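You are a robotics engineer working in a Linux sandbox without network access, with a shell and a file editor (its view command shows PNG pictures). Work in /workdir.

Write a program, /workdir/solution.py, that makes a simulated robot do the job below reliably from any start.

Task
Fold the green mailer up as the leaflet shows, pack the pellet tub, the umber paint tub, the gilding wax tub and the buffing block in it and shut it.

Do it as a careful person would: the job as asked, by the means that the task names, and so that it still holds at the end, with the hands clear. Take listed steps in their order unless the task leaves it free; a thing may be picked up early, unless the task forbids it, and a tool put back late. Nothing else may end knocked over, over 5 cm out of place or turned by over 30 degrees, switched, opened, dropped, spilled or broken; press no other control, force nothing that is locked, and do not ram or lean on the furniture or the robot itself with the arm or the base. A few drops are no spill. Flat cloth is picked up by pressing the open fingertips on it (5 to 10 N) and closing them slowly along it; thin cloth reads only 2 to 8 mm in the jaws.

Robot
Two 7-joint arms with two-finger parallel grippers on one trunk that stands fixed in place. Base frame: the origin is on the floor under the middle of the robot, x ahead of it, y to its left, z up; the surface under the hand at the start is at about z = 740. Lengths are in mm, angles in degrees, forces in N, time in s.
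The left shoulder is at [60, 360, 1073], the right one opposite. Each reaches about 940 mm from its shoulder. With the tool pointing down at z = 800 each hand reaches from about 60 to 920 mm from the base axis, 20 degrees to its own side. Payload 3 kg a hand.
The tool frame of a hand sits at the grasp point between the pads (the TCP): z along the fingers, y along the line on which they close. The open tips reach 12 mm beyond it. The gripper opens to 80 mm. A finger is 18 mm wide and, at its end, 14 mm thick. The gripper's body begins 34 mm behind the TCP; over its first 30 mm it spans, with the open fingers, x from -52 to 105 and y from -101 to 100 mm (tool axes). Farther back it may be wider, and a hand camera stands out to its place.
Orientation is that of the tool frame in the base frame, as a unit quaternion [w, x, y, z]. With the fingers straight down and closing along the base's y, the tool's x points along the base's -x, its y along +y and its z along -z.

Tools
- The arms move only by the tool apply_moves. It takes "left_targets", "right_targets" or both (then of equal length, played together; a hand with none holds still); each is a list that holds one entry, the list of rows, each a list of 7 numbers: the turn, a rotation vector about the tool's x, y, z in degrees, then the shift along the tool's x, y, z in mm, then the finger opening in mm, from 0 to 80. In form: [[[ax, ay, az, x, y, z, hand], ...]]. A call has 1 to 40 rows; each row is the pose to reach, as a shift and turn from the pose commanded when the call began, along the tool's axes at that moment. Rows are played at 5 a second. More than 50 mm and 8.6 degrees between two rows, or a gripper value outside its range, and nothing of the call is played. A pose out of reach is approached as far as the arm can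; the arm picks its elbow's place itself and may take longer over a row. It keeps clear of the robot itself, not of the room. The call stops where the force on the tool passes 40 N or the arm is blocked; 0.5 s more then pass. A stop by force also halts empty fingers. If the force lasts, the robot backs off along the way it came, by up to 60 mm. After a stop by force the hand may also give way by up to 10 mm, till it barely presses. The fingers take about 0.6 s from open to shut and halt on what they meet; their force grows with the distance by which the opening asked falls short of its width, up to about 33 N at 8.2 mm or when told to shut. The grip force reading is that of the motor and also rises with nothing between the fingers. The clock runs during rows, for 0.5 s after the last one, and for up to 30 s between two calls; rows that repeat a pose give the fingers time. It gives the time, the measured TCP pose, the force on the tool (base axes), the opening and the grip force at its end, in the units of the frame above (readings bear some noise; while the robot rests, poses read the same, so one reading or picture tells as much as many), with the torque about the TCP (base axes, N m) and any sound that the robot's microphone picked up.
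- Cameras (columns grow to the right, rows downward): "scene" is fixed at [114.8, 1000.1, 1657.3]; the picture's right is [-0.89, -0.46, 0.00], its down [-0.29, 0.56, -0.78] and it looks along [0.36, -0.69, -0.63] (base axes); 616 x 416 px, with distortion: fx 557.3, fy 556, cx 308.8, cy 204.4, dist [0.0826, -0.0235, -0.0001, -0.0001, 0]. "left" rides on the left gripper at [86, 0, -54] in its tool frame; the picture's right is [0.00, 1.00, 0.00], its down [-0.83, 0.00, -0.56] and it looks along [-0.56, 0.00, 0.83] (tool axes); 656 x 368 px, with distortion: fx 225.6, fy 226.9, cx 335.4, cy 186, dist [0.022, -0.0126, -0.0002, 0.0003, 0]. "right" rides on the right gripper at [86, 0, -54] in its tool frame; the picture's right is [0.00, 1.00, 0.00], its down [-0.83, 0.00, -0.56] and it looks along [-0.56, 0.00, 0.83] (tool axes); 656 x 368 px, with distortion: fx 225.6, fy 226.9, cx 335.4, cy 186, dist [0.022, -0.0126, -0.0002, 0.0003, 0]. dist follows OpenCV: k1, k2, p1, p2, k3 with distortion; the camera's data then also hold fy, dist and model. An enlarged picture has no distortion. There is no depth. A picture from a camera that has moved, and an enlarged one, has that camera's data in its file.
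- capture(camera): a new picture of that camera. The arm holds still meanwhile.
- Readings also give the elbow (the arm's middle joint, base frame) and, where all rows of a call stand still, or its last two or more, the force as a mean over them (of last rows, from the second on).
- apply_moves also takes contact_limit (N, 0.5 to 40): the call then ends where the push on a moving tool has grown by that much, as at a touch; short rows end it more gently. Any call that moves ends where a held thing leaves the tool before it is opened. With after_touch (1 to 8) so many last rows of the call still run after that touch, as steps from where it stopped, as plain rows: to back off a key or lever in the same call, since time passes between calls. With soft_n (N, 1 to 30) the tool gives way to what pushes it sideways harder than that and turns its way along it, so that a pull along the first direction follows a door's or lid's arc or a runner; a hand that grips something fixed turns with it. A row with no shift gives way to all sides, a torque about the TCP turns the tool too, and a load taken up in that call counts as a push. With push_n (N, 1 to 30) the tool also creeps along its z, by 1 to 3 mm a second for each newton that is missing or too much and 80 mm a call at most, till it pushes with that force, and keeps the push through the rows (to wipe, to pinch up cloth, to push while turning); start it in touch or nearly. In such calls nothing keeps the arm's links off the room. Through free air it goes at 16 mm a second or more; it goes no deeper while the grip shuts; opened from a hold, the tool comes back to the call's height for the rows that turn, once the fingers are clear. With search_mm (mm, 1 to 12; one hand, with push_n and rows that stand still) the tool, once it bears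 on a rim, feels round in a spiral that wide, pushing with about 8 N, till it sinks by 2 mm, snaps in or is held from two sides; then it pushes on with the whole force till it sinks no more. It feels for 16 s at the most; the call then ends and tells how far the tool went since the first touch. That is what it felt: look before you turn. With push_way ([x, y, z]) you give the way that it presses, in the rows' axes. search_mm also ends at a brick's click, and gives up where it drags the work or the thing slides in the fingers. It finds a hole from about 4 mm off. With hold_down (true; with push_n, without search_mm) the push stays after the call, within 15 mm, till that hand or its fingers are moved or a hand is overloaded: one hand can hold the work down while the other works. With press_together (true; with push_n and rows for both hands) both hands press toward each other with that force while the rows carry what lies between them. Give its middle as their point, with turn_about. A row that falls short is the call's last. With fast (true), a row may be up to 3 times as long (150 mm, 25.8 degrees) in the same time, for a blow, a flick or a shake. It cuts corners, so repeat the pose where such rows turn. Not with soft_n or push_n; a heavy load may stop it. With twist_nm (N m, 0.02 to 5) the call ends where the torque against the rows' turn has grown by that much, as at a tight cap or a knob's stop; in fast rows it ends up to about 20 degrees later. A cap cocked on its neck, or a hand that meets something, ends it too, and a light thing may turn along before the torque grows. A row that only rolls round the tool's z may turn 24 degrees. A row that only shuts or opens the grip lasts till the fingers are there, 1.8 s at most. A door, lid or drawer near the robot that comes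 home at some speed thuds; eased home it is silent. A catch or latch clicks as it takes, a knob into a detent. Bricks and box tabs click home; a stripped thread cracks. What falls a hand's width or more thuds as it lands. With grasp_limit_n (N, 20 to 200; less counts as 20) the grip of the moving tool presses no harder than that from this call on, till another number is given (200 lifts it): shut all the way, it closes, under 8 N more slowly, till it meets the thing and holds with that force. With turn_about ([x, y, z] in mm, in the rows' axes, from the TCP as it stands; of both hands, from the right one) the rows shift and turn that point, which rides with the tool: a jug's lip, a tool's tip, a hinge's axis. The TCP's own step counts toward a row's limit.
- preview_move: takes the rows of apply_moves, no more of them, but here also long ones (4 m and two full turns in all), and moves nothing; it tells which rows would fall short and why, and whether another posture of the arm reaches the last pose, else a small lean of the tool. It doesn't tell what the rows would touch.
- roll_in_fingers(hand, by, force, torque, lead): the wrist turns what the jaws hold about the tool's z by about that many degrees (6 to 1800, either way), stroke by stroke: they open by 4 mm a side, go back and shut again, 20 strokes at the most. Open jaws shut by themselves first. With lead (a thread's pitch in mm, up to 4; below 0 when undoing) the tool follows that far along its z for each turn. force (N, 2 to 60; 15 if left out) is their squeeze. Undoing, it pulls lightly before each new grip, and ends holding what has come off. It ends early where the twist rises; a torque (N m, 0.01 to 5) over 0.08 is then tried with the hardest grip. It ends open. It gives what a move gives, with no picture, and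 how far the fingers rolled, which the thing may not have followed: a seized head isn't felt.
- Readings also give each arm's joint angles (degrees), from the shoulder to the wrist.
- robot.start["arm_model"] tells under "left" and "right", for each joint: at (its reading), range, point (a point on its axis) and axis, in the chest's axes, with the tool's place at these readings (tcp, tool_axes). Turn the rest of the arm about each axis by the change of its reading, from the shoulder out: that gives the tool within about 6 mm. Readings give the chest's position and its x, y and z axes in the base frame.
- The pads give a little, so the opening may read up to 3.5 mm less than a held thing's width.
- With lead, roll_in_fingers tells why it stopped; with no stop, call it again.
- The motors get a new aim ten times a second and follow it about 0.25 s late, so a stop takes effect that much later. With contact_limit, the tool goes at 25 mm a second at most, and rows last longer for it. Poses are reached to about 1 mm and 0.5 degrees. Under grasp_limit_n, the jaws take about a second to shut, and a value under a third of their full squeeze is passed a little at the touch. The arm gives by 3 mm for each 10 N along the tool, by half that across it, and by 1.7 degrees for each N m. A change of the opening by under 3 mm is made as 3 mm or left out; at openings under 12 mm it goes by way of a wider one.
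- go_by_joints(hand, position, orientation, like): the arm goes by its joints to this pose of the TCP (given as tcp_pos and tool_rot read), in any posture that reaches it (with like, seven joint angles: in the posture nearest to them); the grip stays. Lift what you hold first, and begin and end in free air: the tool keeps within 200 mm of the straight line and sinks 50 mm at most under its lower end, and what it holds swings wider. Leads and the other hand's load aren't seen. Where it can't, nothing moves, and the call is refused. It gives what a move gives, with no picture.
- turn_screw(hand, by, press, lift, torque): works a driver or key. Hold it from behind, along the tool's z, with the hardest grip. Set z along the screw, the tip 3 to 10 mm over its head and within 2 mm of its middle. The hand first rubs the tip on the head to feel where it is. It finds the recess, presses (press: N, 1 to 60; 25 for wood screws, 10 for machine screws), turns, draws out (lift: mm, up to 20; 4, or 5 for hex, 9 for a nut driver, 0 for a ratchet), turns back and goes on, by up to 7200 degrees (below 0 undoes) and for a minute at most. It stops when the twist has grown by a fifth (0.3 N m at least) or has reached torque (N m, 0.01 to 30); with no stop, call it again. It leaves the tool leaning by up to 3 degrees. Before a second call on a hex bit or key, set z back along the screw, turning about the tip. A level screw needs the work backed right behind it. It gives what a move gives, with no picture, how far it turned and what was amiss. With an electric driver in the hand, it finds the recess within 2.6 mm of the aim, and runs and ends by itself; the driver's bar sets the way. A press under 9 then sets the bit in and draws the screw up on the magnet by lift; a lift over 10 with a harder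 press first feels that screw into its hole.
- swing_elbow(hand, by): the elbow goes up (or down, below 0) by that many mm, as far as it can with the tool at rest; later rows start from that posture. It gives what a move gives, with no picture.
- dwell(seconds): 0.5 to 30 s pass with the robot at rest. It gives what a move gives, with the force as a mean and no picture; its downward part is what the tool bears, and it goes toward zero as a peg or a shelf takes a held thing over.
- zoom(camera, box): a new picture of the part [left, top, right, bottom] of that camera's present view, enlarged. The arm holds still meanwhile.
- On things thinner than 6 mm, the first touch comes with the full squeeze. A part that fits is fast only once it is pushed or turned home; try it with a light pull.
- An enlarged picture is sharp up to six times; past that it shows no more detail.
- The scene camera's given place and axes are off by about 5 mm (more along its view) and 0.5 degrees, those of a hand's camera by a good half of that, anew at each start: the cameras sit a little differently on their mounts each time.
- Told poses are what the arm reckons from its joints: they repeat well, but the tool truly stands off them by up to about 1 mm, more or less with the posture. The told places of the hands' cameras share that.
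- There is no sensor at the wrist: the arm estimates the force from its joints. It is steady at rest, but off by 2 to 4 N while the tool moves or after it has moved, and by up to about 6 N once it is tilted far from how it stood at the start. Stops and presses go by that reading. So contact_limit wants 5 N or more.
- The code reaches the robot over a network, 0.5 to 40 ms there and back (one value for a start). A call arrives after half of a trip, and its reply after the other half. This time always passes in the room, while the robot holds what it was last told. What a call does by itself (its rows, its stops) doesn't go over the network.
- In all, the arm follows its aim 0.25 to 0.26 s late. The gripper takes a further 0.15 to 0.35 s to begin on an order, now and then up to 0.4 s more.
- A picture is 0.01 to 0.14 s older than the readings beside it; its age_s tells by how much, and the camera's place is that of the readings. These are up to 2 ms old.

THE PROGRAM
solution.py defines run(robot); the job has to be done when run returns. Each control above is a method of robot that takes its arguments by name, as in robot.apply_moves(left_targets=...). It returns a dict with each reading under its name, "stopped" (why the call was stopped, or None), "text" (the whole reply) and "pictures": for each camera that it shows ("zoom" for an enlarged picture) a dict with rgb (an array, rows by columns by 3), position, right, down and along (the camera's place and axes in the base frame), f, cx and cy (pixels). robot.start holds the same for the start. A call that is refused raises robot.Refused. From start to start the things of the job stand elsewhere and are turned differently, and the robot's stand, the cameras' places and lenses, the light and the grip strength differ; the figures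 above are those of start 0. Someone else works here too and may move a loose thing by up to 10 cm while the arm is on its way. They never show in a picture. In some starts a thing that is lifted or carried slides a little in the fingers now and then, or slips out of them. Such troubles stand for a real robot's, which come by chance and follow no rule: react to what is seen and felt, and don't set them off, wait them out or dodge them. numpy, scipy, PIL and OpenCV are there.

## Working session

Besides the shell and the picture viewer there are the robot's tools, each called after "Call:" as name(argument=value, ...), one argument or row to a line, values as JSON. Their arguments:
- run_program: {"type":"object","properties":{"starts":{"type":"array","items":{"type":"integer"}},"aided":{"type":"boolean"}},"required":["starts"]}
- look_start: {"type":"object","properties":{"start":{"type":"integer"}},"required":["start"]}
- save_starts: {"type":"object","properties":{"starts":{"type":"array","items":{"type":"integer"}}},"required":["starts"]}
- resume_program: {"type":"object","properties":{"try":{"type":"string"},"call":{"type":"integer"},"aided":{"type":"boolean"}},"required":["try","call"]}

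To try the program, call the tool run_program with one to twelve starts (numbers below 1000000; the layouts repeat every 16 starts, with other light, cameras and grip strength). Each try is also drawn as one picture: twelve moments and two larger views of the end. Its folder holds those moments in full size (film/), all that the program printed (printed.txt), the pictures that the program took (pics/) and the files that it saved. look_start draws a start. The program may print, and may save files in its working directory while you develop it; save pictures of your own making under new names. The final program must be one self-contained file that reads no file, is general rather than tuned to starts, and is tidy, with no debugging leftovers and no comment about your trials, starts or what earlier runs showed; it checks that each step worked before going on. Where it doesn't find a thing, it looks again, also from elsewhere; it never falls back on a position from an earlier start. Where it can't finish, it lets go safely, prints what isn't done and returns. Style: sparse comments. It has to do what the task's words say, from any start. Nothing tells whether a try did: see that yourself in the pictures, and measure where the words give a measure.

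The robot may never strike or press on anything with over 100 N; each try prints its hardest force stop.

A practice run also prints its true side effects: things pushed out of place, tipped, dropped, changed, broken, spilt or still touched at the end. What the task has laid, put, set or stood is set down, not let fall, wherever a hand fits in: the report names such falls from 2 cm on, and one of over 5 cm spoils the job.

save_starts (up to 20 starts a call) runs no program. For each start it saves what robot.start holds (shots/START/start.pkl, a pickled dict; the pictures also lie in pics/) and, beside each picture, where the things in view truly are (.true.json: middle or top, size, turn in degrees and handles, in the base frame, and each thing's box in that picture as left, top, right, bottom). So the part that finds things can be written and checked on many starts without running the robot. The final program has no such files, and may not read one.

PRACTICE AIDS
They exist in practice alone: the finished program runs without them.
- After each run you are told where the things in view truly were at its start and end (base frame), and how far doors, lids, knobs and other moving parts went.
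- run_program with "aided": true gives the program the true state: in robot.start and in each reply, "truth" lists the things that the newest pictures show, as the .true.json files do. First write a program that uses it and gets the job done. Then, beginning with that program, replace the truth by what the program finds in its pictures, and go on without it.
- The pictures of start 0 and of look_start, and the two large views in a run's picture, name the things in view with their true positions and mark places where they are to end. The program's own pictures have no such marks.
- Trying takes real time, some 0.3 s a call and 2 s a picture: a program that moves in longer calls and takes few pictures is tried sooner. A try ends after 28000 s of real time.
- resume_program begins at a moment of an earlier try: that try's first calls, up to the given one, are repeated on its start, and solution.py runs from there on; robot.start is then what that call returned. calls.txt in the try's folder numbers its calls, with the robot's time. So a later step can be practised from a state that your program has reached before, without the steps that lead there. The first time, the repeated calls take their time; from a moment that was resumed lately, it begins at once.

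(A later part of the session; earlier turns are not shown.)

```bash
cd /workdir && ls -la . dev2 && wc -l dev2/*.py && cat mk2.sh && cat dev2/a_geo.py
```

```text
.:
total 128
drwxr-xr-x 10 agent agent  4096 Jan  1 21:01 .
drwxr-xr-x 22 root  root   4096 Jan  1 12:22 ..
drwxr-xr-x  2 agent agent  4096 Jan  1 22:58 __pycache__
drwxr-xr-x  2 agent agent  4096 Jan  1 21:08 dev
drwxr-xr-x  2 agent agent  4096 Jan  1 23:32 dev2
drwxr-xr-x  2 agent agent  4096 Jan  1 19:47 dev_ctx5_backup
-rw-r--r--  1 agent agent     0 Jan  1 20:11 log.txt
-rwxr-xr-x  1 agent agent    83 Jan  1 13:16 mk.sh
-rwxr-xr-x  1 agent agent   184 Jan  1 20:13 mk2.sh
-rw-r--r--  1 agent agent   680 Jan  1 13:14 mont.py
drwxr-xr-x  2 agent agent  4096 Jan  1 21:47 pics
-rw-r--r--  1 agent agent   586 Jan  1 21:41 res.py
drwxr-xr-x 80 agent agent  4096 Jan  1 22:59 runs
drwxr-xr-x 18 agent agent  4096 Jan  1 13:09 shots
-rw-r--r--  1 agent agent 45723 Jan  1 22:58 solution.py
drwxr-xr-x  3 agent agent  4096 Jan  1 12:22 start0
-rw-r--r--  1 agent agent  1539 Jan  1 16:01 tmp.py
-rw-r--r--  1 agent agent  1076 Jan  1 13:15 tmp_geo.py
-rw-r--r--  1 agent agent  1241 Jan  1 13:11 tmp_mont.py

dev2:
total 108
drwxr-xr-x  2 agent agent  4096 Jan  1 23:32 .
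drwxr-xr-x 10 agent agent  4096 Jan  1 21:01 ..
-rw-r--r--  1 agent agent  3522 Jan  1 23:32 a_geo.py
-rw-r--r--  1 agent agent  7156 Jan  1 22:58 b_arms.py
-rw-r--r--  1 agent agent 13882 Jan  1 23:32 c_eyes.py
-rw-r--r--  1 agent agent  3181 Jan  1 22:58 c_truth.py
-rw-r--r--  1 agent agent 15129 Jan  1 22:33 d_steps.py
-rw-r--r--  1 agent agent   664 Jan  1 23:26 dat.py
-rw-r--r--  1 agent agent 13565 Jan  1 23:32 e_job.py
-rw-r--r--  1 agent agent  2030 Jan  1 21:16 probe.py
-rw-r--r--  1 agent agent  5110 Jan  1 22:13 q_state.py
-rw-r--r--  1 agent agent   464 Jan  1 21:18 r_resume.py
-rw-r--r--  1 agent agent  1502 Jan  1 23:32 vt.py
-rw-r--r--  1 agent agent   263 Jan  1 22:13 x1.py
-rw-r--r--  1 agent agent   752 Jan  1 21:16 x2.py
-rw-r--r--  1 agent agent  3187 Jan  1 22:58 z_dev.py
  113 dev2/a_geo.py
  152 dev2/b_arms.py
  272 dev2/c_eyes.py
   54 dev2/c_truth.py
  334 dev2/d_steps.py
   11 dev2/dat.py
  308 dev2/e_job.py
   41 dev2/probe.py
    2 dev2/q_state.py
    9 dev2/r_resume.py
   23 dev2/vt.py
    6 dev2/x1.py
   15 dev2/x2.py
   46 dev2/z_dev.py
 1386 total
#!/bin/sh
cd /workdir; E=${EYES:-dev2/c_truth.py}
cat dev2/a_geo.py dev2/b_arms.py $E dev2/d_steps.py dev2/e_job.py dev2/z_dev.py "$@" > solution.py; python3 -m py_compile solution.py
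"""Folds the green mailer, packs the three tubs and the block in it and shuts it.

Places are given in the mailer's frame: the origin lies on the board under the middle of
the mailer's floor, x points to the lid, y to the left and z up (mm and degrees).
"""
import functools
import re

import cv2
import numpy as np
from scipy.optimize import least_squares
from scipy.spatial.transform import Rotation

LEFT, RIGHT = 1, -1
SIDES = (LEFT, RIGHT)
HAND = {LEFT: 'left', RIGHT: 'right'}
X, Y, Z = np.eye(3)
DOWN = np.diag([-1.0, 1.0, -1.0])

# The end of the fingers in the tool frame: its middle, its camera-side edge, its far edge.
TIP, TOE, HEEL = (0, 0, 12), (9, 0, 12), (-9, 0, 12)


class Snag(Exception):
    """A move was stopped or fell short."""


class Unfinished(Exception):
    """A step could not be done."""


def turn(axis, degrees):
    return cv2.Rodrigues(np.asarray(axis, float) * np.radians(degrees))[0]


def pose(point=(0, 0, 0), rotation=np.eye(3)):
    result = np.eye(4)
    result[:3, :3], result[:3, 3] = rotation, point
    return result


def flat(x, y, angle, z=0.0):
    return pose((x, y, z), turn(Z, angle))


def heading(frame):
    return np.degrees(np.arctan2(frame[1, 0], frame[0, 0]))


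def wrap(angle, period=360):
    return (angle + period / 2) % period - period / 2


def way(angle):
    return np.array([np.cos(np.radians(angle)), np.sin(np.radians(angle))])


def apply(frame, points):
    return np.asarray(points, float) @ frame[:3, :3].T + frame[:3, 3]


def shifted(place, x=0, y=0, z=0):
    return pose((x, y, z)) @ place


def hinge(point, axis, degrees):
    rotation = turn(axis, degrees)
    return pose(point - rotation @ point, rotation)


def grid(xs, ys):
    return np.array([(x, y) for x in xs for y in ys], float)


def rectangle(x0, x1, y0, y1):
    return np.array([(x0, y0), (x1, y0), (x1, y1), (x0, y1)], float)


def room(points, outlines):
    """For each point, its distance from the nearest of the convex outlines; below 0 inside."""
    hulls = [cv2.convexHull(np.float32(outline)) for outline in outlines]
    return np.array([min((-cv2.pointPolygonTest(hull, (float(x), float(y)), True) for hull in hulls), default=999.0)
                     for x, y in np.asarray(points)[:, :2]])


def at(point, yaw=0, lean=0, tilt=0, part=TIP, side=LEFT):
    """The tool pose that puts `part` of the hand at `point`, mirrored for side=RIGHT.

    At yaw 0 the camera is toward -x. The hand leans toward its camera and tilts toward its y.
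    """
    mirror = np.array([1, side, 1])
    rotation = turn(Z, side * yaw) @ DOWN @ turn(Y, -lean) @ turn(X, side * tilt)
    return pose(mirror * point - rotation @ (mirror * part), rotation)


def apart(a, b):
    angle = np.linalg.norm(cv2.Rodrigues(a[:3, :3].T @ b[:3, :3])[0])
    return np.linalg.norm(a[:3, 3] - b[:3, 3]), np.degrees(angle)


def swing_and_yaw(side, place):
    axis = np.cross(-Z, place[:3, 2])
    sine = np.linalg.norm(axis)
    swing = axis / max(sine, 1e-9) * np.arctan2(sine, -place[2, 2])
    x = Rotation.from_rotvec(-swing).apply(place[:3, 0])
    middle = -45 * side
    return np.append(np.degrees(swing[:2]), wrap(np.degrees(np.arctan2(-x[1], -x[0])) - middle) + middle)


def between(side, a, b, share):
    """A pose between two others, turning the way round that the wrist's range allows."""
    sx, sy, yaw = swing_and_yaw(side, a) * (1 - share) + swing_and_yaw(side, b) * share
    return pose(a[:3, 3] * (1 - share) + b[:3, 3] * share, turn((sx, sy, 0), 1) @ turn(Z, yaw) @ DOWN)
```

```bash
cd /workdir && cat dev2/c_eyes.py
```

```text
THINGS = {'pellet tub': (53, 53, 30), 'umber paint tub': (37, 37, 26), 'gilding wax tub': (37, 37, 22),
          'buffing block': (70, 36, 22)}
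TABLE_TOP, BOARD = 740, 9


def mirrored(half):
    return np.array(half + [(x, -y) for x, y in half[::-1]], float)


def blank_panels():
    """For each panel of the flat blank: its parent, the way it points, the distance of its hinge, its outline."""
    panels = {'floor': (None, X, 0, rectangle(-59, 59, -98, 98)),
              'front wall': ('floor', -X, 59, mirrored([(-107, 0.1), (-110, 7), (-117, 10), (-117, 95), (-59, 95)])),
              'back wall': ('floor', X, 59, rectangle(59, 117, -95, 95)),
              'lid': ('back wall', X, 117, rectangle(117, 231.4, -87, 87)),
              'tuck flap': ('lid', X, 231.4, mirrored([(231.4, 82.5), (263, 82.5), (273, 80), (280.3, 72.5), (283, 62.5)]))}
    ear = np.array([(62, 95), (62, 149), (100, 149), (113, 124), (115, 95)])
    wing = [(118, 87), (124, 105), (142, 120), (167, 135.5), (208, 135.5), (224, 87)]
    for side, hand in HAND.items():
        for name, parent, distance, outline in (
                ('front ear', 'front wall', 95, ear * (-1, 1)), ('back ear', 'back wall', 95, ear),
                ('outer wall', 'floor', 98, rectangle(-61, 61, 98, 156.2)),
                ('wall top', hand + ' outer wall', 156.2, rectangle(-61, 61, 156.2, 163)),
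                ('inner wall', hand + ' wall top', 163, [(-57, 163), (-54, 219), (54, 219), (57, 163)]),
                ('lid wing', 'lid', 87, wing)):
            panels[hand + ' ' + name] = (parent, side * Y, distance, np.array(outline, float) * (1, side))
    return panels


def rim_points():
    """Points along the panels' edges: (panel number, point, way along the edge, way out of the panel)."""
    rim = []
    for number, (*_, outline) in enumerate(PANELS.values()):
        sense = np.sign(cv2.contourArea(np.float32(outline), True))
        for a, b in zip(outline, np.roll(outline, -1, axis=0)):
            length = np.linalg.norm(b - a)
            dx, dy = (b - a) / length
            for along in np.linspace(0, length, int(length / 6) + 2)[1:-1]:
                rim.append((number, (*a + along * np.array([dx, dy]), 1.5), (dx, dy, 0), (sense * dy, -sense * dx, 0)))
    return [np.array(column) for column in zip(*rim)]


PANELS = blank_panels()
RIM = rim_points()
CORNERS = np.array([(x, y, 1.5) for *_, outline in PANELS.values() for x, y in outline])
CORNER_PANEL = np.array([number for number, panel in enumerate(PANELS.values()) for _ in panel[3]])


@functools.lru_cache(4096)
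def crease(name, angle):
    _, (x, y, _), distance, _ = PANELS[name]
    return hinge(np.array([x * distance, y * distance, 1.5]), (y, -x, 0), angle)


def panel_poses(state):
    poses = {}
    for name, (parent, *_) in PANELS.items():
        poses[name] = poses[parent] @ crease(name, state[name]) if parent else flat(
            state['x'], state['y'], state['angle'], state['z'])
    return np.array(list(poses.values()))


def placed(poses, numbers, points):
    return np.einsum('nij,nj->ni', poses[numbers, :3, :3], points) + poses[numbers, :3, 3]


def sample(image, pixels):
    u, v = np.float32(np.moveaxis(pixels, -1, 0))
    return cv2.remap(image, u, v, cv2.INTER_LINEAR, borderValue=(np.nan,) * 4)


def cleaned(mask, *steps):
    mask = np.uint8(mask)
    for operation, size in steps:
        mask = cv2.morphologyEx(mask, operation, cv2.getStructuringElement(cv2.MORPH_ELLIPSE, (size, size)))
    return cv2.findContours(mask, cv2.RETR_EXTERNAL, cv2.CHAIN_APPROX_NONE)[0]


class View:
    """An undistorted picture; what the fingers hide is NaN."""

    def __init__(self, picture, side, hand, opening):
        self.side = side
        self.lens = np.array([[picture['f'], 0, picture['cx']], [0, picture['fy'], picture['cy']], [0, 0, 1]])
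        self.told = pose(picture['position'], np.c_[picture['right'], picture['down'], picture['along']])
        self.mount(np.zeros(6))
        rgb = np.float32(picture['rgb'])
        maps = cv2.initUndistortRectifyMap(self.lens, np.array(picture['dist'], float), None, self.lens,
                                           rgb.shape[1::-1], cv2.CV_32FC1)
        rgb = sample(cv2.GaussianBlur(rgb, (0, 0), 0.7), np.dstack(maps))
        for sign in SIDES:
            finger = [(x, sign * (opening / 2 + y), z) for x in (-16, 18) for y, z in ((-7, 17), (21, 17), (-7, -34), (34, -34))]
            cv2.fillConvexPoly(rgb, cv2.convexHull(np.int32(self.project(apply(hand, finger)))), (np.nan,) * 3)
        red, green, blue = np.moveaxis(np.log(rgb + 4), -1, 0)
        self.tone = np.dstack([red - green, blue - green, green])
        self.greenness = rgb[..., 1] - rgb[..., 0]
        self.green = np.where(np.isnan(green), 0, np.where((red - green < -0.27) & (blue < green), 1, -1)).astype(np.float32)
        self.coarse = np.ascontiguousarray(cv2.blur(self.green, (3, 3))[::2, ::2])

    def mount(self, error):
        self.camera = self.told @ pose(error[:3], turn(error[3:], 1))
        self.matrix = self.lens @ np.linalg.inv(self.camera)[:3]

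    def project(self, points):
        pixels = points @ self.matrix[:, :3].T + self.matrix[:, 3]
        return pixels[..., :2] / np.maximum(pixels[..., 2:], 10)

    def silhouette(self, corners, scale=1):
        mask = np.zeros((self.coarse if scale == 2 else self.green).shape, np.uint8)
        pixels = np.int32(self.project(corners) * 16 / scale)
        for polygon in np.split(pixels, np.flatnonzero(np.diff(CORNER_PANEL)) + 1):
            cv2.fillPoly(mask, [polygon], 1, shift=4)
        return mask

    def outline(self, poses, reach):
        """Pairs points of the model's outline with the green edge that lies within `reach` pixels."""
        numbers, points, along, out = RIM
        towards = np.einsum('ni,ni->n', poses[numbers, :3, 2], self.camera[:3, 3] - placed(poses, numbers, points))
        points = points + np.outer(np.sign(towards), 1.5 * Z)
        pixels, ahead, outside = (self.project(placed(poses, numbers, points + step)) for step in (0, along, out))
        normals = (ahead - pixels)[:, ::-1] * (1, -1)
        normals *= (np.sign(np.sum(normals * (outside - pixels), axis=1)) / np.linalg.norm(normals, axis=1))[:, None]
        across = lambda image, steps: sample(image, pixels[:, None] + steps[..., None] * normals[:, None])
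        covered = across(np.float32(self.silhouette(placed(poses, CORNER_PANEL, CORNERS))), np.array([-1.5, 2.5, 4]))
        steps = np.arange(-reach, reach + 0.1, 0.5)
        drop = across(self.greenness, steps - 1) - across(self.greenness, steps + 1)
        usable = np.isfinite(drop).all(axis=1) & (covered[:, 0] > 0.5) & (covered[:, 1:].max(axis=1) < 0.5)
        drop = np.nan_to_num(drop)
        peak = np.maximum(drop - 0.6 * drop.max(axis=1, keepdims=True), 0)
        peak *= np.abs(steps - steps[drop.argmax(axis=1), None]) < 2.1
        offsets = peak @ steps / (peak.sum(axis=1) + 1e-6)
        sides = across(self.green, offsets[:, None] + (-2, 2.5))
        usable &= (sides[:, 0] > 0) & (sides[:, 1] < 0) & (np.abs(offsets) < reach - 0.8)
        return [column[usable] for column in (numbers, points, normals, pixels + offsets[:, None] * normals)]


class Plan:
    """A top view of a level plane with 2 mm cells."""

    def __init__(self, frame, x0, x1, y0, y1):
        self.frame, self.corner = frame, np.array([x0, y0])
        self.cells = np.stack(np.meshgrid(np.arange(x0, x1, 2.0), np.arange(y0, y1, 2.0), [0.0]), axis=-1)[:, :, 0]

    def read(self, view, image, height=0):
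        return sample(image, view.project(apply(self.frame, self.cells + height * Z)))

    def point(self, cells):
        local = np.reshape(cells, (-1, 2)) * 2 + self.corner
        return apply(self.frame, np.c_[local, np.zeros(len(local))])


class Eyes:
    def __init__(self, robot, arms):
        self.robot, self.arms = robot, arms
        self.mounts = {side: np.zeros(6) for side in SIDES}
        self.state = dict.fromkeys([*PANELS, 'x', 'y', 'angle'], 0.0)
        self.state['z'] = TABLE_TOP + BOARD
        self.loose, self.hopes = set(), {}
        self.lift = 0.0
        self.things, self.clutter, self.wood = {}, [], {}
        self.board = self.bench = None

    def frame(self, x, y, angle):
        return flat(x, y, angle, self.state['z'] + self.lift)

    @property
    def mailer(self):
        return self.frame(self.state['x'], self.state['y'], self.state['angle'])

    def point_of(self, panel, point):
        return apply(panel_poses({**self.state, 'x': 0, 'y': 0, 'z': 0, 'angle': 0})[list(PANELS).index(panel)], point)

    def view(self, side):
        picture = self.robot.capture(camera=HAND[side])['pictures'][HAND[side]]
        view = View(picture, side, self.arms.measured(side), self.arms.opening(side))
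        view.mount(self.mounts[side])
        return view

    def cover(self, views, state):
        """Green pixels less other pixels under the model, and the number of pixels seen under it."""
        corners = placed(panel_poses(state), CORNER_PANEL, CORNERS)
        under = np.concatenate([view.coarse[view.silhouette(corners, 2) > 0] for view in views])
        return under.sum(), np.count_nonzero(under)

    def search(self, views, start, names, sizes=(16, 8, 4, 2)):
        """Moves the model's named numbers to where it covers the most green."""
        folds = [name for name in names if name in PANELS]
        merit = lambda state: self.cover(views, state)[0] - 0.25 * sum(abs(state[n] - start[n]) for n in folds)
        best, score = start, merit(start)
        for size in sizes:
            for _ in range(8):
                before = score
                for name in names:
                    steps = (-4, -2, -1, 1, 2, 4) if name in PANELS else (-0.4, 0.4) if name == 'angle' else (-1, 1)
                    values = [best[name] + size * step for step in steps]
                    for trial in [{**best, name: v} for v in values if name not in PANELS or -8 < v < 115]:
                        best, score = max((best, score), (trial, merit(trial)), key=lambda pair: pair[1])
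                if score == before:
                    break
        return best, score

    def fit(self, views, state, names, calibrate=False):
        """Lays the model's outline on the green edges; with `calibrate` it finds the cameras' mounts as well."""
        start = np.array([state[name] for name in names] + [0.0] * 12 * calibrate)
        spread = np.array([2.0 if name == 'z' else 8.0 for name in names] + ([3] * 3 + [0.3] * 3) * 4 * calibrate)[:len(start)]

        def poses_for(values):
            if calibrate:
                self.mounts = dict(zip(SIDES, values[-12:].reshape(2, 6)))
                for view in views:
                    view.mount(self.mounts[view.side])
            return panel_poses({**state, **dict(zip(names, values))})

        def errors(values):
            poses = poses_for(values)
            gaps = [np.sum((view.project(placed(poses, numbers, points)) - edges) * normals, axis=1)
                    for view, (numbers, points, normals, edges) in zip(views, pairs)]
            gaps = np.concatenate(gaps)
            return np.append(gaps / (1 + (gaps / 0.6) ** 2) ** 0.3, (values - start) / spread)

        values = start
        for reach in (6, 4, 3, 2.5):
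            poses = poses_for(values)
            pairs = [view.outline(poses, reach) for view in views]
            values = values + least_squares(lambda change: errors(values + change), 0 * values, method='lm',
                                            diff_step=1e-4, max_nfev=8 * len(values) + 8).x
        self.errors = errors(values)[:-len(values)]
        return {**state, **dict(zip(names, values))}

    def is_seen(self, views, state):
        score, count = self.cover(views, state)
        return count > 250 * len(views) and score > 0.6 * count

    def find_blank(self, views):
        """Looks for the flat blank all over the table."""
        plan = Plan(self.frame(0, 0, 0), 200, 1000, -600, 800)
        green = np.nansum([plan.read(view, view.green) for view in views], axis=0)
        blobs = cleaned(green > 0, (cv2.MORPH_CLOSE, 7), (cv2.MORPH_OPEN, 15))
        if not blobs:
            return False
        moments = cv2.moments(max(blobs, key=cv2.contourArea))
        middle = plan.point(np.array([moments['m10'], moments['m01']]) / moments['m00'])[0, :2]
        starts = [{**self.state, **dict(zip('xy', middle - 58 * way(a))), 'angle': a} for a in range(-180, 180, 15)]
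        starts.sort(key=lambda state: -self.cover(views, state)[0])
        state = max((self.search(views, start, ('x', 'y', 'angle')) for start in starts[:3]), key=lambda r: r[1])[0]
        if self.is_seen(views, state):
            self.state = state
            return True
        return False

    def calibrate(self, views):
        state = self.search(views, self.state, ('x', 'y', 'angle'), (4, 2))[0]
        self.state = self.fit(views, state, ('x', 'y', 'angle', 'z'), calibrate=True)

    def expect(self, **hopes):
        """Tells what the coming step should change; folds that are named stay in question from then on."""
        self.hopes = {name.replace('_', ' '): value for name, value in hopes.items()}
        self.loose |= set(self.hopes) & set(PANELS)

    def find_mailer(self, views):
        folds, place = sorted(self.loose), ['x', 'y', 'angle']
        hoped = {**self.state, **self.hopes}
        results = [self.search(views, hoped, folds + place, (8, 4, 2))]
        state, score = self.search(views, self.state, place + folds, (32, 16, 8, 4, 2))
        results.append((state, score - 12))
        state = self.fit(views, max(results, key=lambda result: result[1])[0], place + folds)
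        if self.is_seen(views, state):
            self.state, self.hopes = state, {}
            return True
        return False
```

```bash
cd /workdir && cat dev2/e_job.py dev2/z_dev.py dev2/c_truth.py
```

```text
def footprint(name, place):
    length, width, _ = THINGS[name]
    if length == width:
        return place[:2, 3] + np.array([way(a) for a in range(0, 360, 30)]) * width / 2
    return apply(place, np.c_[rectangle(-length, length, -width, width) / 2, np.zeros(4)])[:, :2]


def grasp_yaw(name, place, neighbours, tall):
    """The yaw at which the open fingers keep clear of the neighbours and the hand of tall things."""
    length, width, _ = THINGS[name]
    reach = width / 2 + 10
    fingers = np.c_[grid((-9, 9), (-reach - 14, -reach, reach, reach + 14)), np.zeros(8)]
    body = np.c_[np.r_[grid((-31, 20), np.linspace(-101, 101, 7)), grid((-108, -70, 52), (-17, 17))], np.zeros(20)]

    def merit(yaw):
        hand = flat(*place[:2, 3], yaw)
        free = min(room(apply(hand, fingers), neighbours).min(), room(apply(hand, body), tall).min() - 8)
        return min(free, 14) - abs(yaw) / 60

    along = wrap(heading(place), 180)
    yaws = range(-120, 121, 15) if length == width else [y for y in along + np.array([-180, 0, 180]) if abs(y) < 125]
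    return max(yaws, key=merit)


def slide_path(start, bench):
    """The poses by which the blank gets from `start` to the origin; a big turn is made within easy reach."""
    middle = pose((48, 0, 0))
    legs = [np.append((start @ middle)[:2, 3], heading(start)), np.array([48.0, 0, 0])]
    if abs(legs[0][2]) > 25:
        pivot = np.clip(bench[0, 3] + legs[0][0], 490, 580) - bench[0, 3]
        legs[1:1] = [np.array([pivot, 0, angle]) for angle in (legs[0][2], np.sign(legs[0][2]) * 15)]
    steps = [np.linspace(a, b, int(np.abs((b - a) / (8, 8, 3)).max()) + 1, endpoint=False) for a, b in zip(legs, legs[1:])]
    return [flat(*step) @ np.linalg.inv(middle) for step in (*np.vstack(steps), legs[-1])]


BOX_OUTLINES = [rectangle(-63, 63, -101, 101), rectangle(50, 75, -137, 137)]
EASY_REACH = 520
# Where each thing is set down in the box, and where it is pushed from there.
SEATS = {'pellet tub': ((0, 28), (28, 48)), 'umber paint tub': ((-8, -10), (35, 0)),
         'gilding wax tub': ((-26, 38), None), 'buffing block': ((-12, -41), None)}


class Job:
    def __init__(self, robot):
        self.arms = Arms(robot)
        self.eyes = Eyes(robot, self.arms)
        self.folds = self.eyes.folds
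        self.clicked = set()

    def attempt(self, what, step, done, tries=3):
        for _ in range(tries):
            if done():
                return
            try:
                step()
            except Snag as snag:
                print('%s: %s' % (what, snag))
                self.arms.back_out()
            self.look()
        if not done():
            raise Unfinished(what)

    def look(self):
        self.arms.both([(stand_by(LEFT), 80)], [(stand_by(RIGHT), 80)])
        self.arms.settle()
        self.arms.mark()
        self.eyes.find_mailer()
        self.arms.frame = self.eyes.mailer

    def local(self, place):
        return np.linalg.inv(self.arms.frame) @ place

    def fold(self, side, part):
        return self.folds['%s %s' % (HAND[side], part)]

    def tuck_x(self):
        return self.eyes.point_of('tuck flap', (258, 0, 1.5))[0]

    def look_for_things(self, side):
        self.arms.go(side, [(at((10, 290, 290), 0, -10, side=side), 80)])
        self.eyes.find_things(side)

    def pick(self, name, tall):
        """Returns the hand that holds the thing just above where it lay."""
        arms, (_, width, height) = self.arms, THINGS[name]
        side = LEFT if self.local(self.eyes.things[name])[1, 3] > 0 else RIGHT
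        for _ in range(4):
            place = self.local(self.eyes.things[name])
            others = [footprint(n, self.local(p)) for n, p in self.eyes.things.items() if n != name]
            yaw = grasp_yaw(name, place, others, tall)
            spot = lambda z: at((*place[:2, 3], z), yaw)
            arms.go(side, [(spot(max(arms.tip(side)[2], 110)), width + 20), spot(110)])
            if not self.eyes.refine_thing(name, side):
                raise Snag('the %s is not where it was' % name)
            if np.linalg.norm(self.local(self.eyes.things[name])[:2, 3] - place[:2, 3]) < 12:
                break
        place = self.local(self.eyes.things[name])
        yaw += wrap(heading(place) - yaw, 180) * (name == 'buffing block')
        low = max(place[2, 3] - height / 2 + 12, 3)
        arms.mark()
        arms.go(side, [spot(low + 35)])
        if arms.go(side, [spot(low)], step=5, contact_limit=9) and arms.tip(side)[2] > low + 5:
            raise Snag('a finger came down on the %s' % name)
        arms.grip(side, 0, grasp_limit_n=20)
        if abs(arms.opening(side) - width) > 6:
            raise Snag('the %s is not between the fingers' % name)
        arms.mark()
        self.carry(side, name, [spot(low + 14)])
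        return side

    def carry(self, side, name, path, step=30):
        if self.arms.go(side, path, step=step) or self.arms.opening(side) < THINGS[name][1] - 8:
            self.arms.mark()
            raise Snag('the %s slipped out' % name)

    def swept(self):
        outline = np.c_[BLANK_OUTLINE, np.zeros(len(BLANK_OUTLINE))]
        path = slide_path(self.local(self.eyes.mailer), self.eyes.bench)
        back = self.way_back()
        return [np.vstack([apply(frame, outline)[:, :2] for frame in path]), rectangle(218, 284, 80, 275),
                rectangle(-60, back + 60, -224, 224), rectangle(back - 46, back + 30, -338, 338)]

    def way_back(self):
        return max(EASY_REACH - self.eyes.bench[0, 3], 0)

    def in_the_way(self):
        swept = self.swept()
        return [n for n, p in self.eyes.things.items() if room(footprint(n, self.local(p)), swept).min() < 4]

    def move_aside(self, name):
        arms, (length, width, height) = self.arms, THINGS[name]
        place = self.local(self.eyes.things[name])
        others = [footprint(n, self.local(p)) for n, p in self.eyes.things.items() if n != name]
        radius = np.hypot(length, width) / 2 if length > width else width / 2
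        spots = grid(range(-40, 271, 8), np.sign(place[1, 3]) * np.arange(180, 441, 8))
        spots = spots[(room(spots, self.swept()) > radius + 9) & (room(spots, others) > radius + 16)]
        levels = self.eyes.bare_level(apply(arms.frame, np.c_[spots, np.zeros(len(spots))]), radius + 6, name)
        if np.isnan(levels).all():
            raise Unfinished('there is no room to set the %s aside' % name)
        best = np.nanargmin(np.linalg.norm(spots - place[:2, 3], axis=1) + 40 * (levels < -4) + 0 * levels)
        side = self.pick(name, [])
        here, yaw = arms.tip(side), heading(arms.place(side) @ pose(rotation=DOWN))
        blocked = room(np.linspace(here[:2], spots[best], 12), others).min() < radius + 25
        over = 52 if blocked else 26
        self.carry(side, name, [at((*here[:2], over), yaw), at((*spots[best], over), yaw)])
        self.carry(side, name, [at((*spots[best], levels[best] + 12.5), yaw)], step=6)
        arms.grip(side, width + 12)
        arms.go(side, [at((*spots[best], 110), yaw)])
        arms.mark()

    def clear_the_way(self):
        for side in SIDES:
            self.look_for_things(side)
        for _ in range(8):
            names = self.in_the_way()
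            if not names:
                return
            side = LEFT if self.local(self.eyes.things[names[0]])[1, 3] > 0 else RIGHT
            try:
                self.move_aside(names[0])
            except Snag as snag:
                print('clearing the board:', snag)
                self.arms.back_out()
            self.look_for_things(side)

    def blank_is_placed(self):
        start = np.linalg.inv(self.eyes.bench) @ self.eyes.mailer
        return abs(start[0, 3]) < 5 and abs(start[1, 3]) < 15 and abs(heading(start)) < 3

    def place_blank(self):
        self.arms.frame = self.eyes.bench
        self.eyes.correct_height(drag_blank(self.arms, slide_path(self.local(self.eyes.mailer), self.eyes.bench)))

    def slide_to(self, place, within):
        self.attempt('sliding the mailer within easy reach', lambda: slide_box(self.arms, self.local(place)),
                     lambda: max(apart(place, self.eyes.mailer) / np.array([within, 8])) < 1)

    def fold_side(self, side):
        held = pinch_front_wall(self.arms, -side, -60 * side)
        fold_ears(self.arms, side, self.folds['back wall'], self.loose_ears(side))
        let_go(self.arms, -side, held)

    def loose_ears(self, side):
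        return [end for end, name in ((-1, 'front ear'), (1, 'back ear')) if self.fold(side, name) < 67]

    def lift_side(self, side):
        held = pinch_front_wall(self.arms, -side, -60 * side)
        raise_side_wall(self.arms, side, held)
        let_go(self.arms, -side, held)

    def lock_side(self, side):
        arms = self.arms
        if self.clicked:
            held = pinch_front_wall(arms, -side, -60 * side)
        elif self.loose_ears(LEFT):
            return self.fold_side(LEFT)
        else:
            hold_ears(arms)
            self.eyes.find_mailer([RIGHT])
            if min(self.folds['front wall'], self.folds['back wall']) < 82:
                raise Snag('the end walls did not come upright')
        roll_side_wall(arms, side)
        arms.heard = ''
        clicked = click_side_wall(arms, side)
        if not clicked:
            if not self.clicked:
                arms.go(LEFT, [(on_ears(57), 51)] * 4)
            clicked = click_side_wall(arms, side)
        arms.go(side, [(at((-2, 95, z), side=side), 30) for z in (22, 95)], step=25)
        arms.mark()
        if self.clicked:
            let_go(arms, -side, held)
        else:
            arms.go(side, [at((-40, 220, 200), -30, side=side)])
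            leave_level(arms)
        if clicked:
            self.clicked.add(side)

    def is_packed(self, name):
        x, y, z = self.local(self.eyes.things[name])[:3, 3]
        return abs(x) < 56 and abs(y) < 88 and z < 45

    def pack(self, name):
        arms, width = self.arms, THINGS[name][1]
        (x, y), pushed = SEATS[name]
        side = self.pick(name, BOX_OUTLINES)
        here, start = arms.tip(side), arms.place(side)
        wide = side * max(abs(here[1]), 290)
        path = [shifted(start, z=55 - here[2]), shifted(start, 0, wide - here[1], 55 - here[2])]
        path += [at((-30, wide, 60)), at((-25, 200 * side, 92)), at((-15, y, 92)), at((x, y, 75)), at((x, y, 34))]
        self.carry(side, name, path)
        self.carry(side, name, [at((x, y, 17))], step=6)
        arms.grip(side, width + 8)
        arms.mark()
        if pushed:
            behind, end = at((x - width / 2 - 12, y, 18)), pushed[0] - 0.445 * width - 9
            arms.go(side, [behind] + [(behind, 0.45 * width)] * 3 + [at((end, pushed[1], 18))], step=12)
            x, y = end - 6, pushed[1]
            arms.go(side, [at((x, y, 18))])
        arms.go(side, [at((x - 2, y, 75)), (at((-15, 0, 115)), 80)])
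        arms.mark()
        self.eyes.find_packed(name, side)

    def prepare_lid(self):
        hold_box(self.arms)
        if self.folds['tuck flap'] < 40:
            crease_tuck(self.arms, self.tuck_x())
        lower_lid(self.arms)
        leave_level(self.arms)

    def lay_out(self):
        self.eyes.survey()
        self.arms.frame = self.eyes.bench
        self.clear_the_way()
        self.look()
        self.attempt('sliding the blank to the table edge', self.place_blank, self.blank_is_placed, 6)

    def fold_box(self):
        arms, folds = self.arms, self.folds
        self.attempt('raising the front wall', lambda: raise_front_wall(arms), lambda: folds['front wall'] > 58)
        self.attempt('raising the back wall', lambda: raise_back_wall(arms, folds['back wall']),
                     lambda: folds['back wall'] > 58)
        self.slide_to(self.eyes.bench @ pose((self.way_back(), 0, 0)), 9)
        for side in SIDES:
            self.attempt('folding the %s ears' % HAND[side], lambda: self.fold_side(side),
                         lambda: not self.loose_ears(side))
        for side in (RIGHT, LEFT):
            self.attempt('raising the %s wall' % HAND[side], lambda: self.lift_side(side),
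                         lambda: self.fold(side, 'outer wall') > 30)
            self.attempt('locking the %s wall' % HAND[side], lambda: self.lock_side(side), lambda: side in self.clicked)

    def fill_box(self):
        for side in SIDES:
            self.look_for_things(side)
        self.look()
        for name in THINGS:
            self.attempt('packing the ' + name, lambda: self.pack(name), lambda: self.is_packed(name), 4)

    def close_box(self):
        arms, folds = self.arms, self.folds
        self.slide_to(shifted(self.eyes.mailer, y=-np.clip(self.eyes.mailer[1, 3] - 100, 0, 110)), 30)
        for side in (RIGHT, LEFT):
            self.attempt('folding the %s wing' % HAND[side], lambda: fold_wing(arms, side, self.tuck_x()),
                         lambda: self.fold(side, 'lid wing') > 84)
        self.attempt('folding the tuck flap', self.prepare_lid, lambda: folds['tuck flap'] > 40 and folds['lid'] > 35)
        self.attempt('shutting the lid', lambda: shut_lid(arms), lambda: folds['lid'] > 85)

    def do(self):
        self.lay_out()
        self.fold_box()
        self.fill_box()
        self.close_box()


def run(robot):
    job = Job(robot)
    try:
        job.do()
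    except (Snag, Unfinished) as trouble:
        try:
            job.arms.back_out()
        except Snag:
            pass
        print('Not done:', trouble)
    else:
        print('The mailer is folded, packed and shut.')


import inspect, json, os, pickle
_LOG = open('log.txt', 'w'); _N = [0]; _T = {}; _DATA = []
def _ab(n): return ''.join(w[0] for w in n.split()[2:]).upper()
def _see(r):
    for t in r.get('truth') or []: _T[t['name']] = t
    return {t['name']: t for t in r.get('truth') or []}
def keep(r, cam, tag, eyes):
    _see(r); p = dict(r['pictures'][cam]); p['rgb'] = cv2.imencode('.png', p['rgb'])[1]
    _DATA.append(dict(pic=p, cam=cam, tag=tag, truth=dict(_T), call=_N[0], step=_where(), reply={k: v for k, v in r.items() if k.startswith(('left', 'right', 'time'))}))
def _where():
    f = [x for x in inspect.stack(0) if x.function not in ('_where', '_log', 'keep', 'call', 'send', 'play', 'go', 'both', 'grip', 'dwell', 'shot', '<lambda>', 'carry', 'picture')]
    return '%s:%d' % (f[0].function, f[0].lineno)
class Spy:
    def __init__(s, robot): s.r = robot; s.start = robot.start; s.Refused = robot.Refused; s.prev = {}; s.job = None
    def __getattr__(s, name):
        def call(**kw):
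            r = getattr(s.r, name)(**kw); _N[0] += 1
            if name in ('apply_moves', 'dwell', 'go_by_joints') and s.job: s._log(r, kw)
            return r
        return call
    def _log(s, r, kw):
        d = _see(r); a = s.job.arms; a.reply = r; m = d.get('green mailer'); o = '%d %s' % (_N[0], _where())
        if m:
            o += ' M%s y%.0f' % (np.round(apply(np.linalg.inv(a.frame), m['centre'])).astype(int).tolist(), wrap(m['yaw'] + 90 - heading(a.frame))) + (' t%d' % m['tilt'] if m['tilt'] else '')
        for n, t in sorted(d.items()):
            if 'now' in t and 'mailer' in n and abs(t['now'] - s.prev.get(n, 0)) > 1.5: o += ' %s=%.0f' % (_ab(n), t['now']); s.prev[n] = t['now']
            if n in THINGS and np.abs(np.array(t['centre']) - s.prev.get(n, 0)).max() > 3:
                o += ' %s%s' % (n.split()[-2][:3], np.round(apply(np.linalg.inv(a.frame), t['centre'])).astype(int).tolist()) + ('t%d' % t['tilt'] if t['tilt'] else ''); s.prev[n] = np.array(t['centre'])
        for side in SIDES:
            if HAND[side] + '_targets' in kw or np.linalg.norm(a.force(side)) > 7:
                o += ' %s%sF%sw%.0f' % (HAND[side][0], np.round(a.tip(side)).astype(int).tolist(), np.round(a.force(side)).astype(int).tolist(), a.opening(side))
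        if 'look:' in o or 'settle' in o or 'reach' in r['text']: o += ' J%s%s' % tuple(np.round(r[h + '_joint angles']).astype(int).tolist() for h in ('left', 'right'))
        x = [l for l in r['text'].split('\n') if l and not l.startswith(('time_s', 'left_', 'right_', 'chest', 'left joints', 'right joints', 'stops so far'))]
        if x: o += '  >> ' + ' | '.join(x).replace(' (the readings are from after the stop)', '').replace('; the commanded pose is now the measured one', '').replace(', approached as far as the arm can', '')[:260]
        _LOG.write(o.replace(', ', ',') + '\n'); _LOG.flush()
def run(robot):
    spy = Spy(robot); job = Job(spy); spy.job = job
    try:
        DEV(job) if 'DEV' in globals() else job.do()
        print('DONE')
    except (Snag, Unfinished) as trouble:
        print('Not done:', trouble, 'at call', _N[0])
    finally:
        pickle.dump(_DATA, open('data.pkl', 'wb'))


THINGS = {'pellet tub': (53, 53, 30), 'umber paint tub': (37, 37, 26), 'gilding wax tub': (37, 37, 22),
          'buffing block': (70, 36, 22)}
_half = [(-117, 95), (-113, 124), (-100, 149), (-54, 222), (54, 222), (208, 136), (283, 70)]
BLANK_OUTLINE = np.array(_half + [(x, -y) for x, y in _half[::-1]], float)
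import collections
class Eyes:
    def __init__(s, robot, arms):
        s.robot, s.arms = robot, arms
        s.folds = collections.defaultdict(float); s.things = {}; s.t = {}
        s.take(robot.start)
    def take(s, r):
        _see(r)
        for t in _T.values():
            n = t['name']; s.t[n] = t
            if n == 'green mailer': s.mailer = flat(*t['centre'][:2], t['yaw'] + 90, 749)
            elif n.startswith('green mailer') and 'now' in t: s.folds[n[13:]] = t['now']
            elif n in THINGS: s.things[n] = flat(*t['centre'][:2], t['yaw'], t['centre'][2])
        now = {t['name'][13:]: apply(np.linalg.inv(s.mailer), t['pivot']) for t in r.get('truth') or [] if 'pivot' in t and 'mailer' in t['name']}
        ang = lambda z, d: np.degrees(np.arctan2(z - 1.5, d))
        for side in SIDES:
            h = HAND[side]
            for c in (' wall top', ' inner wall'):
                if h + c in now and h + ' outer wall' not in now: p = now[h + c]; s.folds[h + ' outer wall'] = ang(p[2], side * p[1] - 98)
            if h + ' front ear' in now and 'front wall' not in now: p = now[h + ' front ear']; s.folds['front wall'] = ang(p[2], -p[0] - 59)
        if 'lid' in now and 'back wall' not in now: p = now['lid']; s.folds['back wall'] = ang(p[2], p[0] - 59)
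        for n, v in s.folds.items():
            if 'green mailer ' + n in _T: _T['green mailer ' + n] = dict(_T['green mailer ' + n], now=float(v))
    def shot(s, cam, tag):
        r = s.robot.capture(camera=cam); s.take(r); keep(r, cam, tag, s)
    def survey(s):
        a = s.arms
        a.frame = flat(*apply(s.mailer, (48, 0, 0))[:2], 0, 749)
        for yaw, lean, p in ((0, -10, (-90, 160, 320)), (-90, 0, (-30, 190, 300)), (-140, 0, (50, 190, 240))):
            a.both(*[[(at(p, yaw, lean, side=side), 80)] for side in SIDES])
            for h in HAND.values(): s.shot(h, 'survey')
        b = s.t.get('packing board', dict(centre=s.mailer[:3, 3] + (91, 0, 0), yaw=-90))
        s.bench = flat(*b['centre'][:2], b['yaw'] + 90, 749) @ pose((-158, 0, 0))
    def find_mailer(s, sides=SIDES):
        for side in sides: s.shot(HAND[side], 'mailer' if len(sides) == 2 else 'held')
    def find_things(s, side): s.shot(HAND[side], 'things')
    def refine_thing(s, name, side): s.shot(HAND[side], 'hover'); return True
    def find_packed(s, name, side): s.shot(HAND[side], 'packed')
    def correct_height(s, dz): print('height', round(dz, 1))
    def point_of(s, part, p):
        b = 180 - s.folds['back wall']
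        return [59 - 58 * way(b)[0] - 141 * way(b - s.folds['lid'])[0]]
    def bare_level(s, P, r, name):
        x, y, _ = apply(np.linalg.inv(s.bench), P).T
        out = np.full(len(P), np.nan)
        out[(abs(y) < 350 - r) & (x > -72 + r)] = 0
        out[(abs(y) > 350 + r) & (x > -97 + r) & ((y > -455 + r) | (x < 90 - r))] = -9
        return out
```

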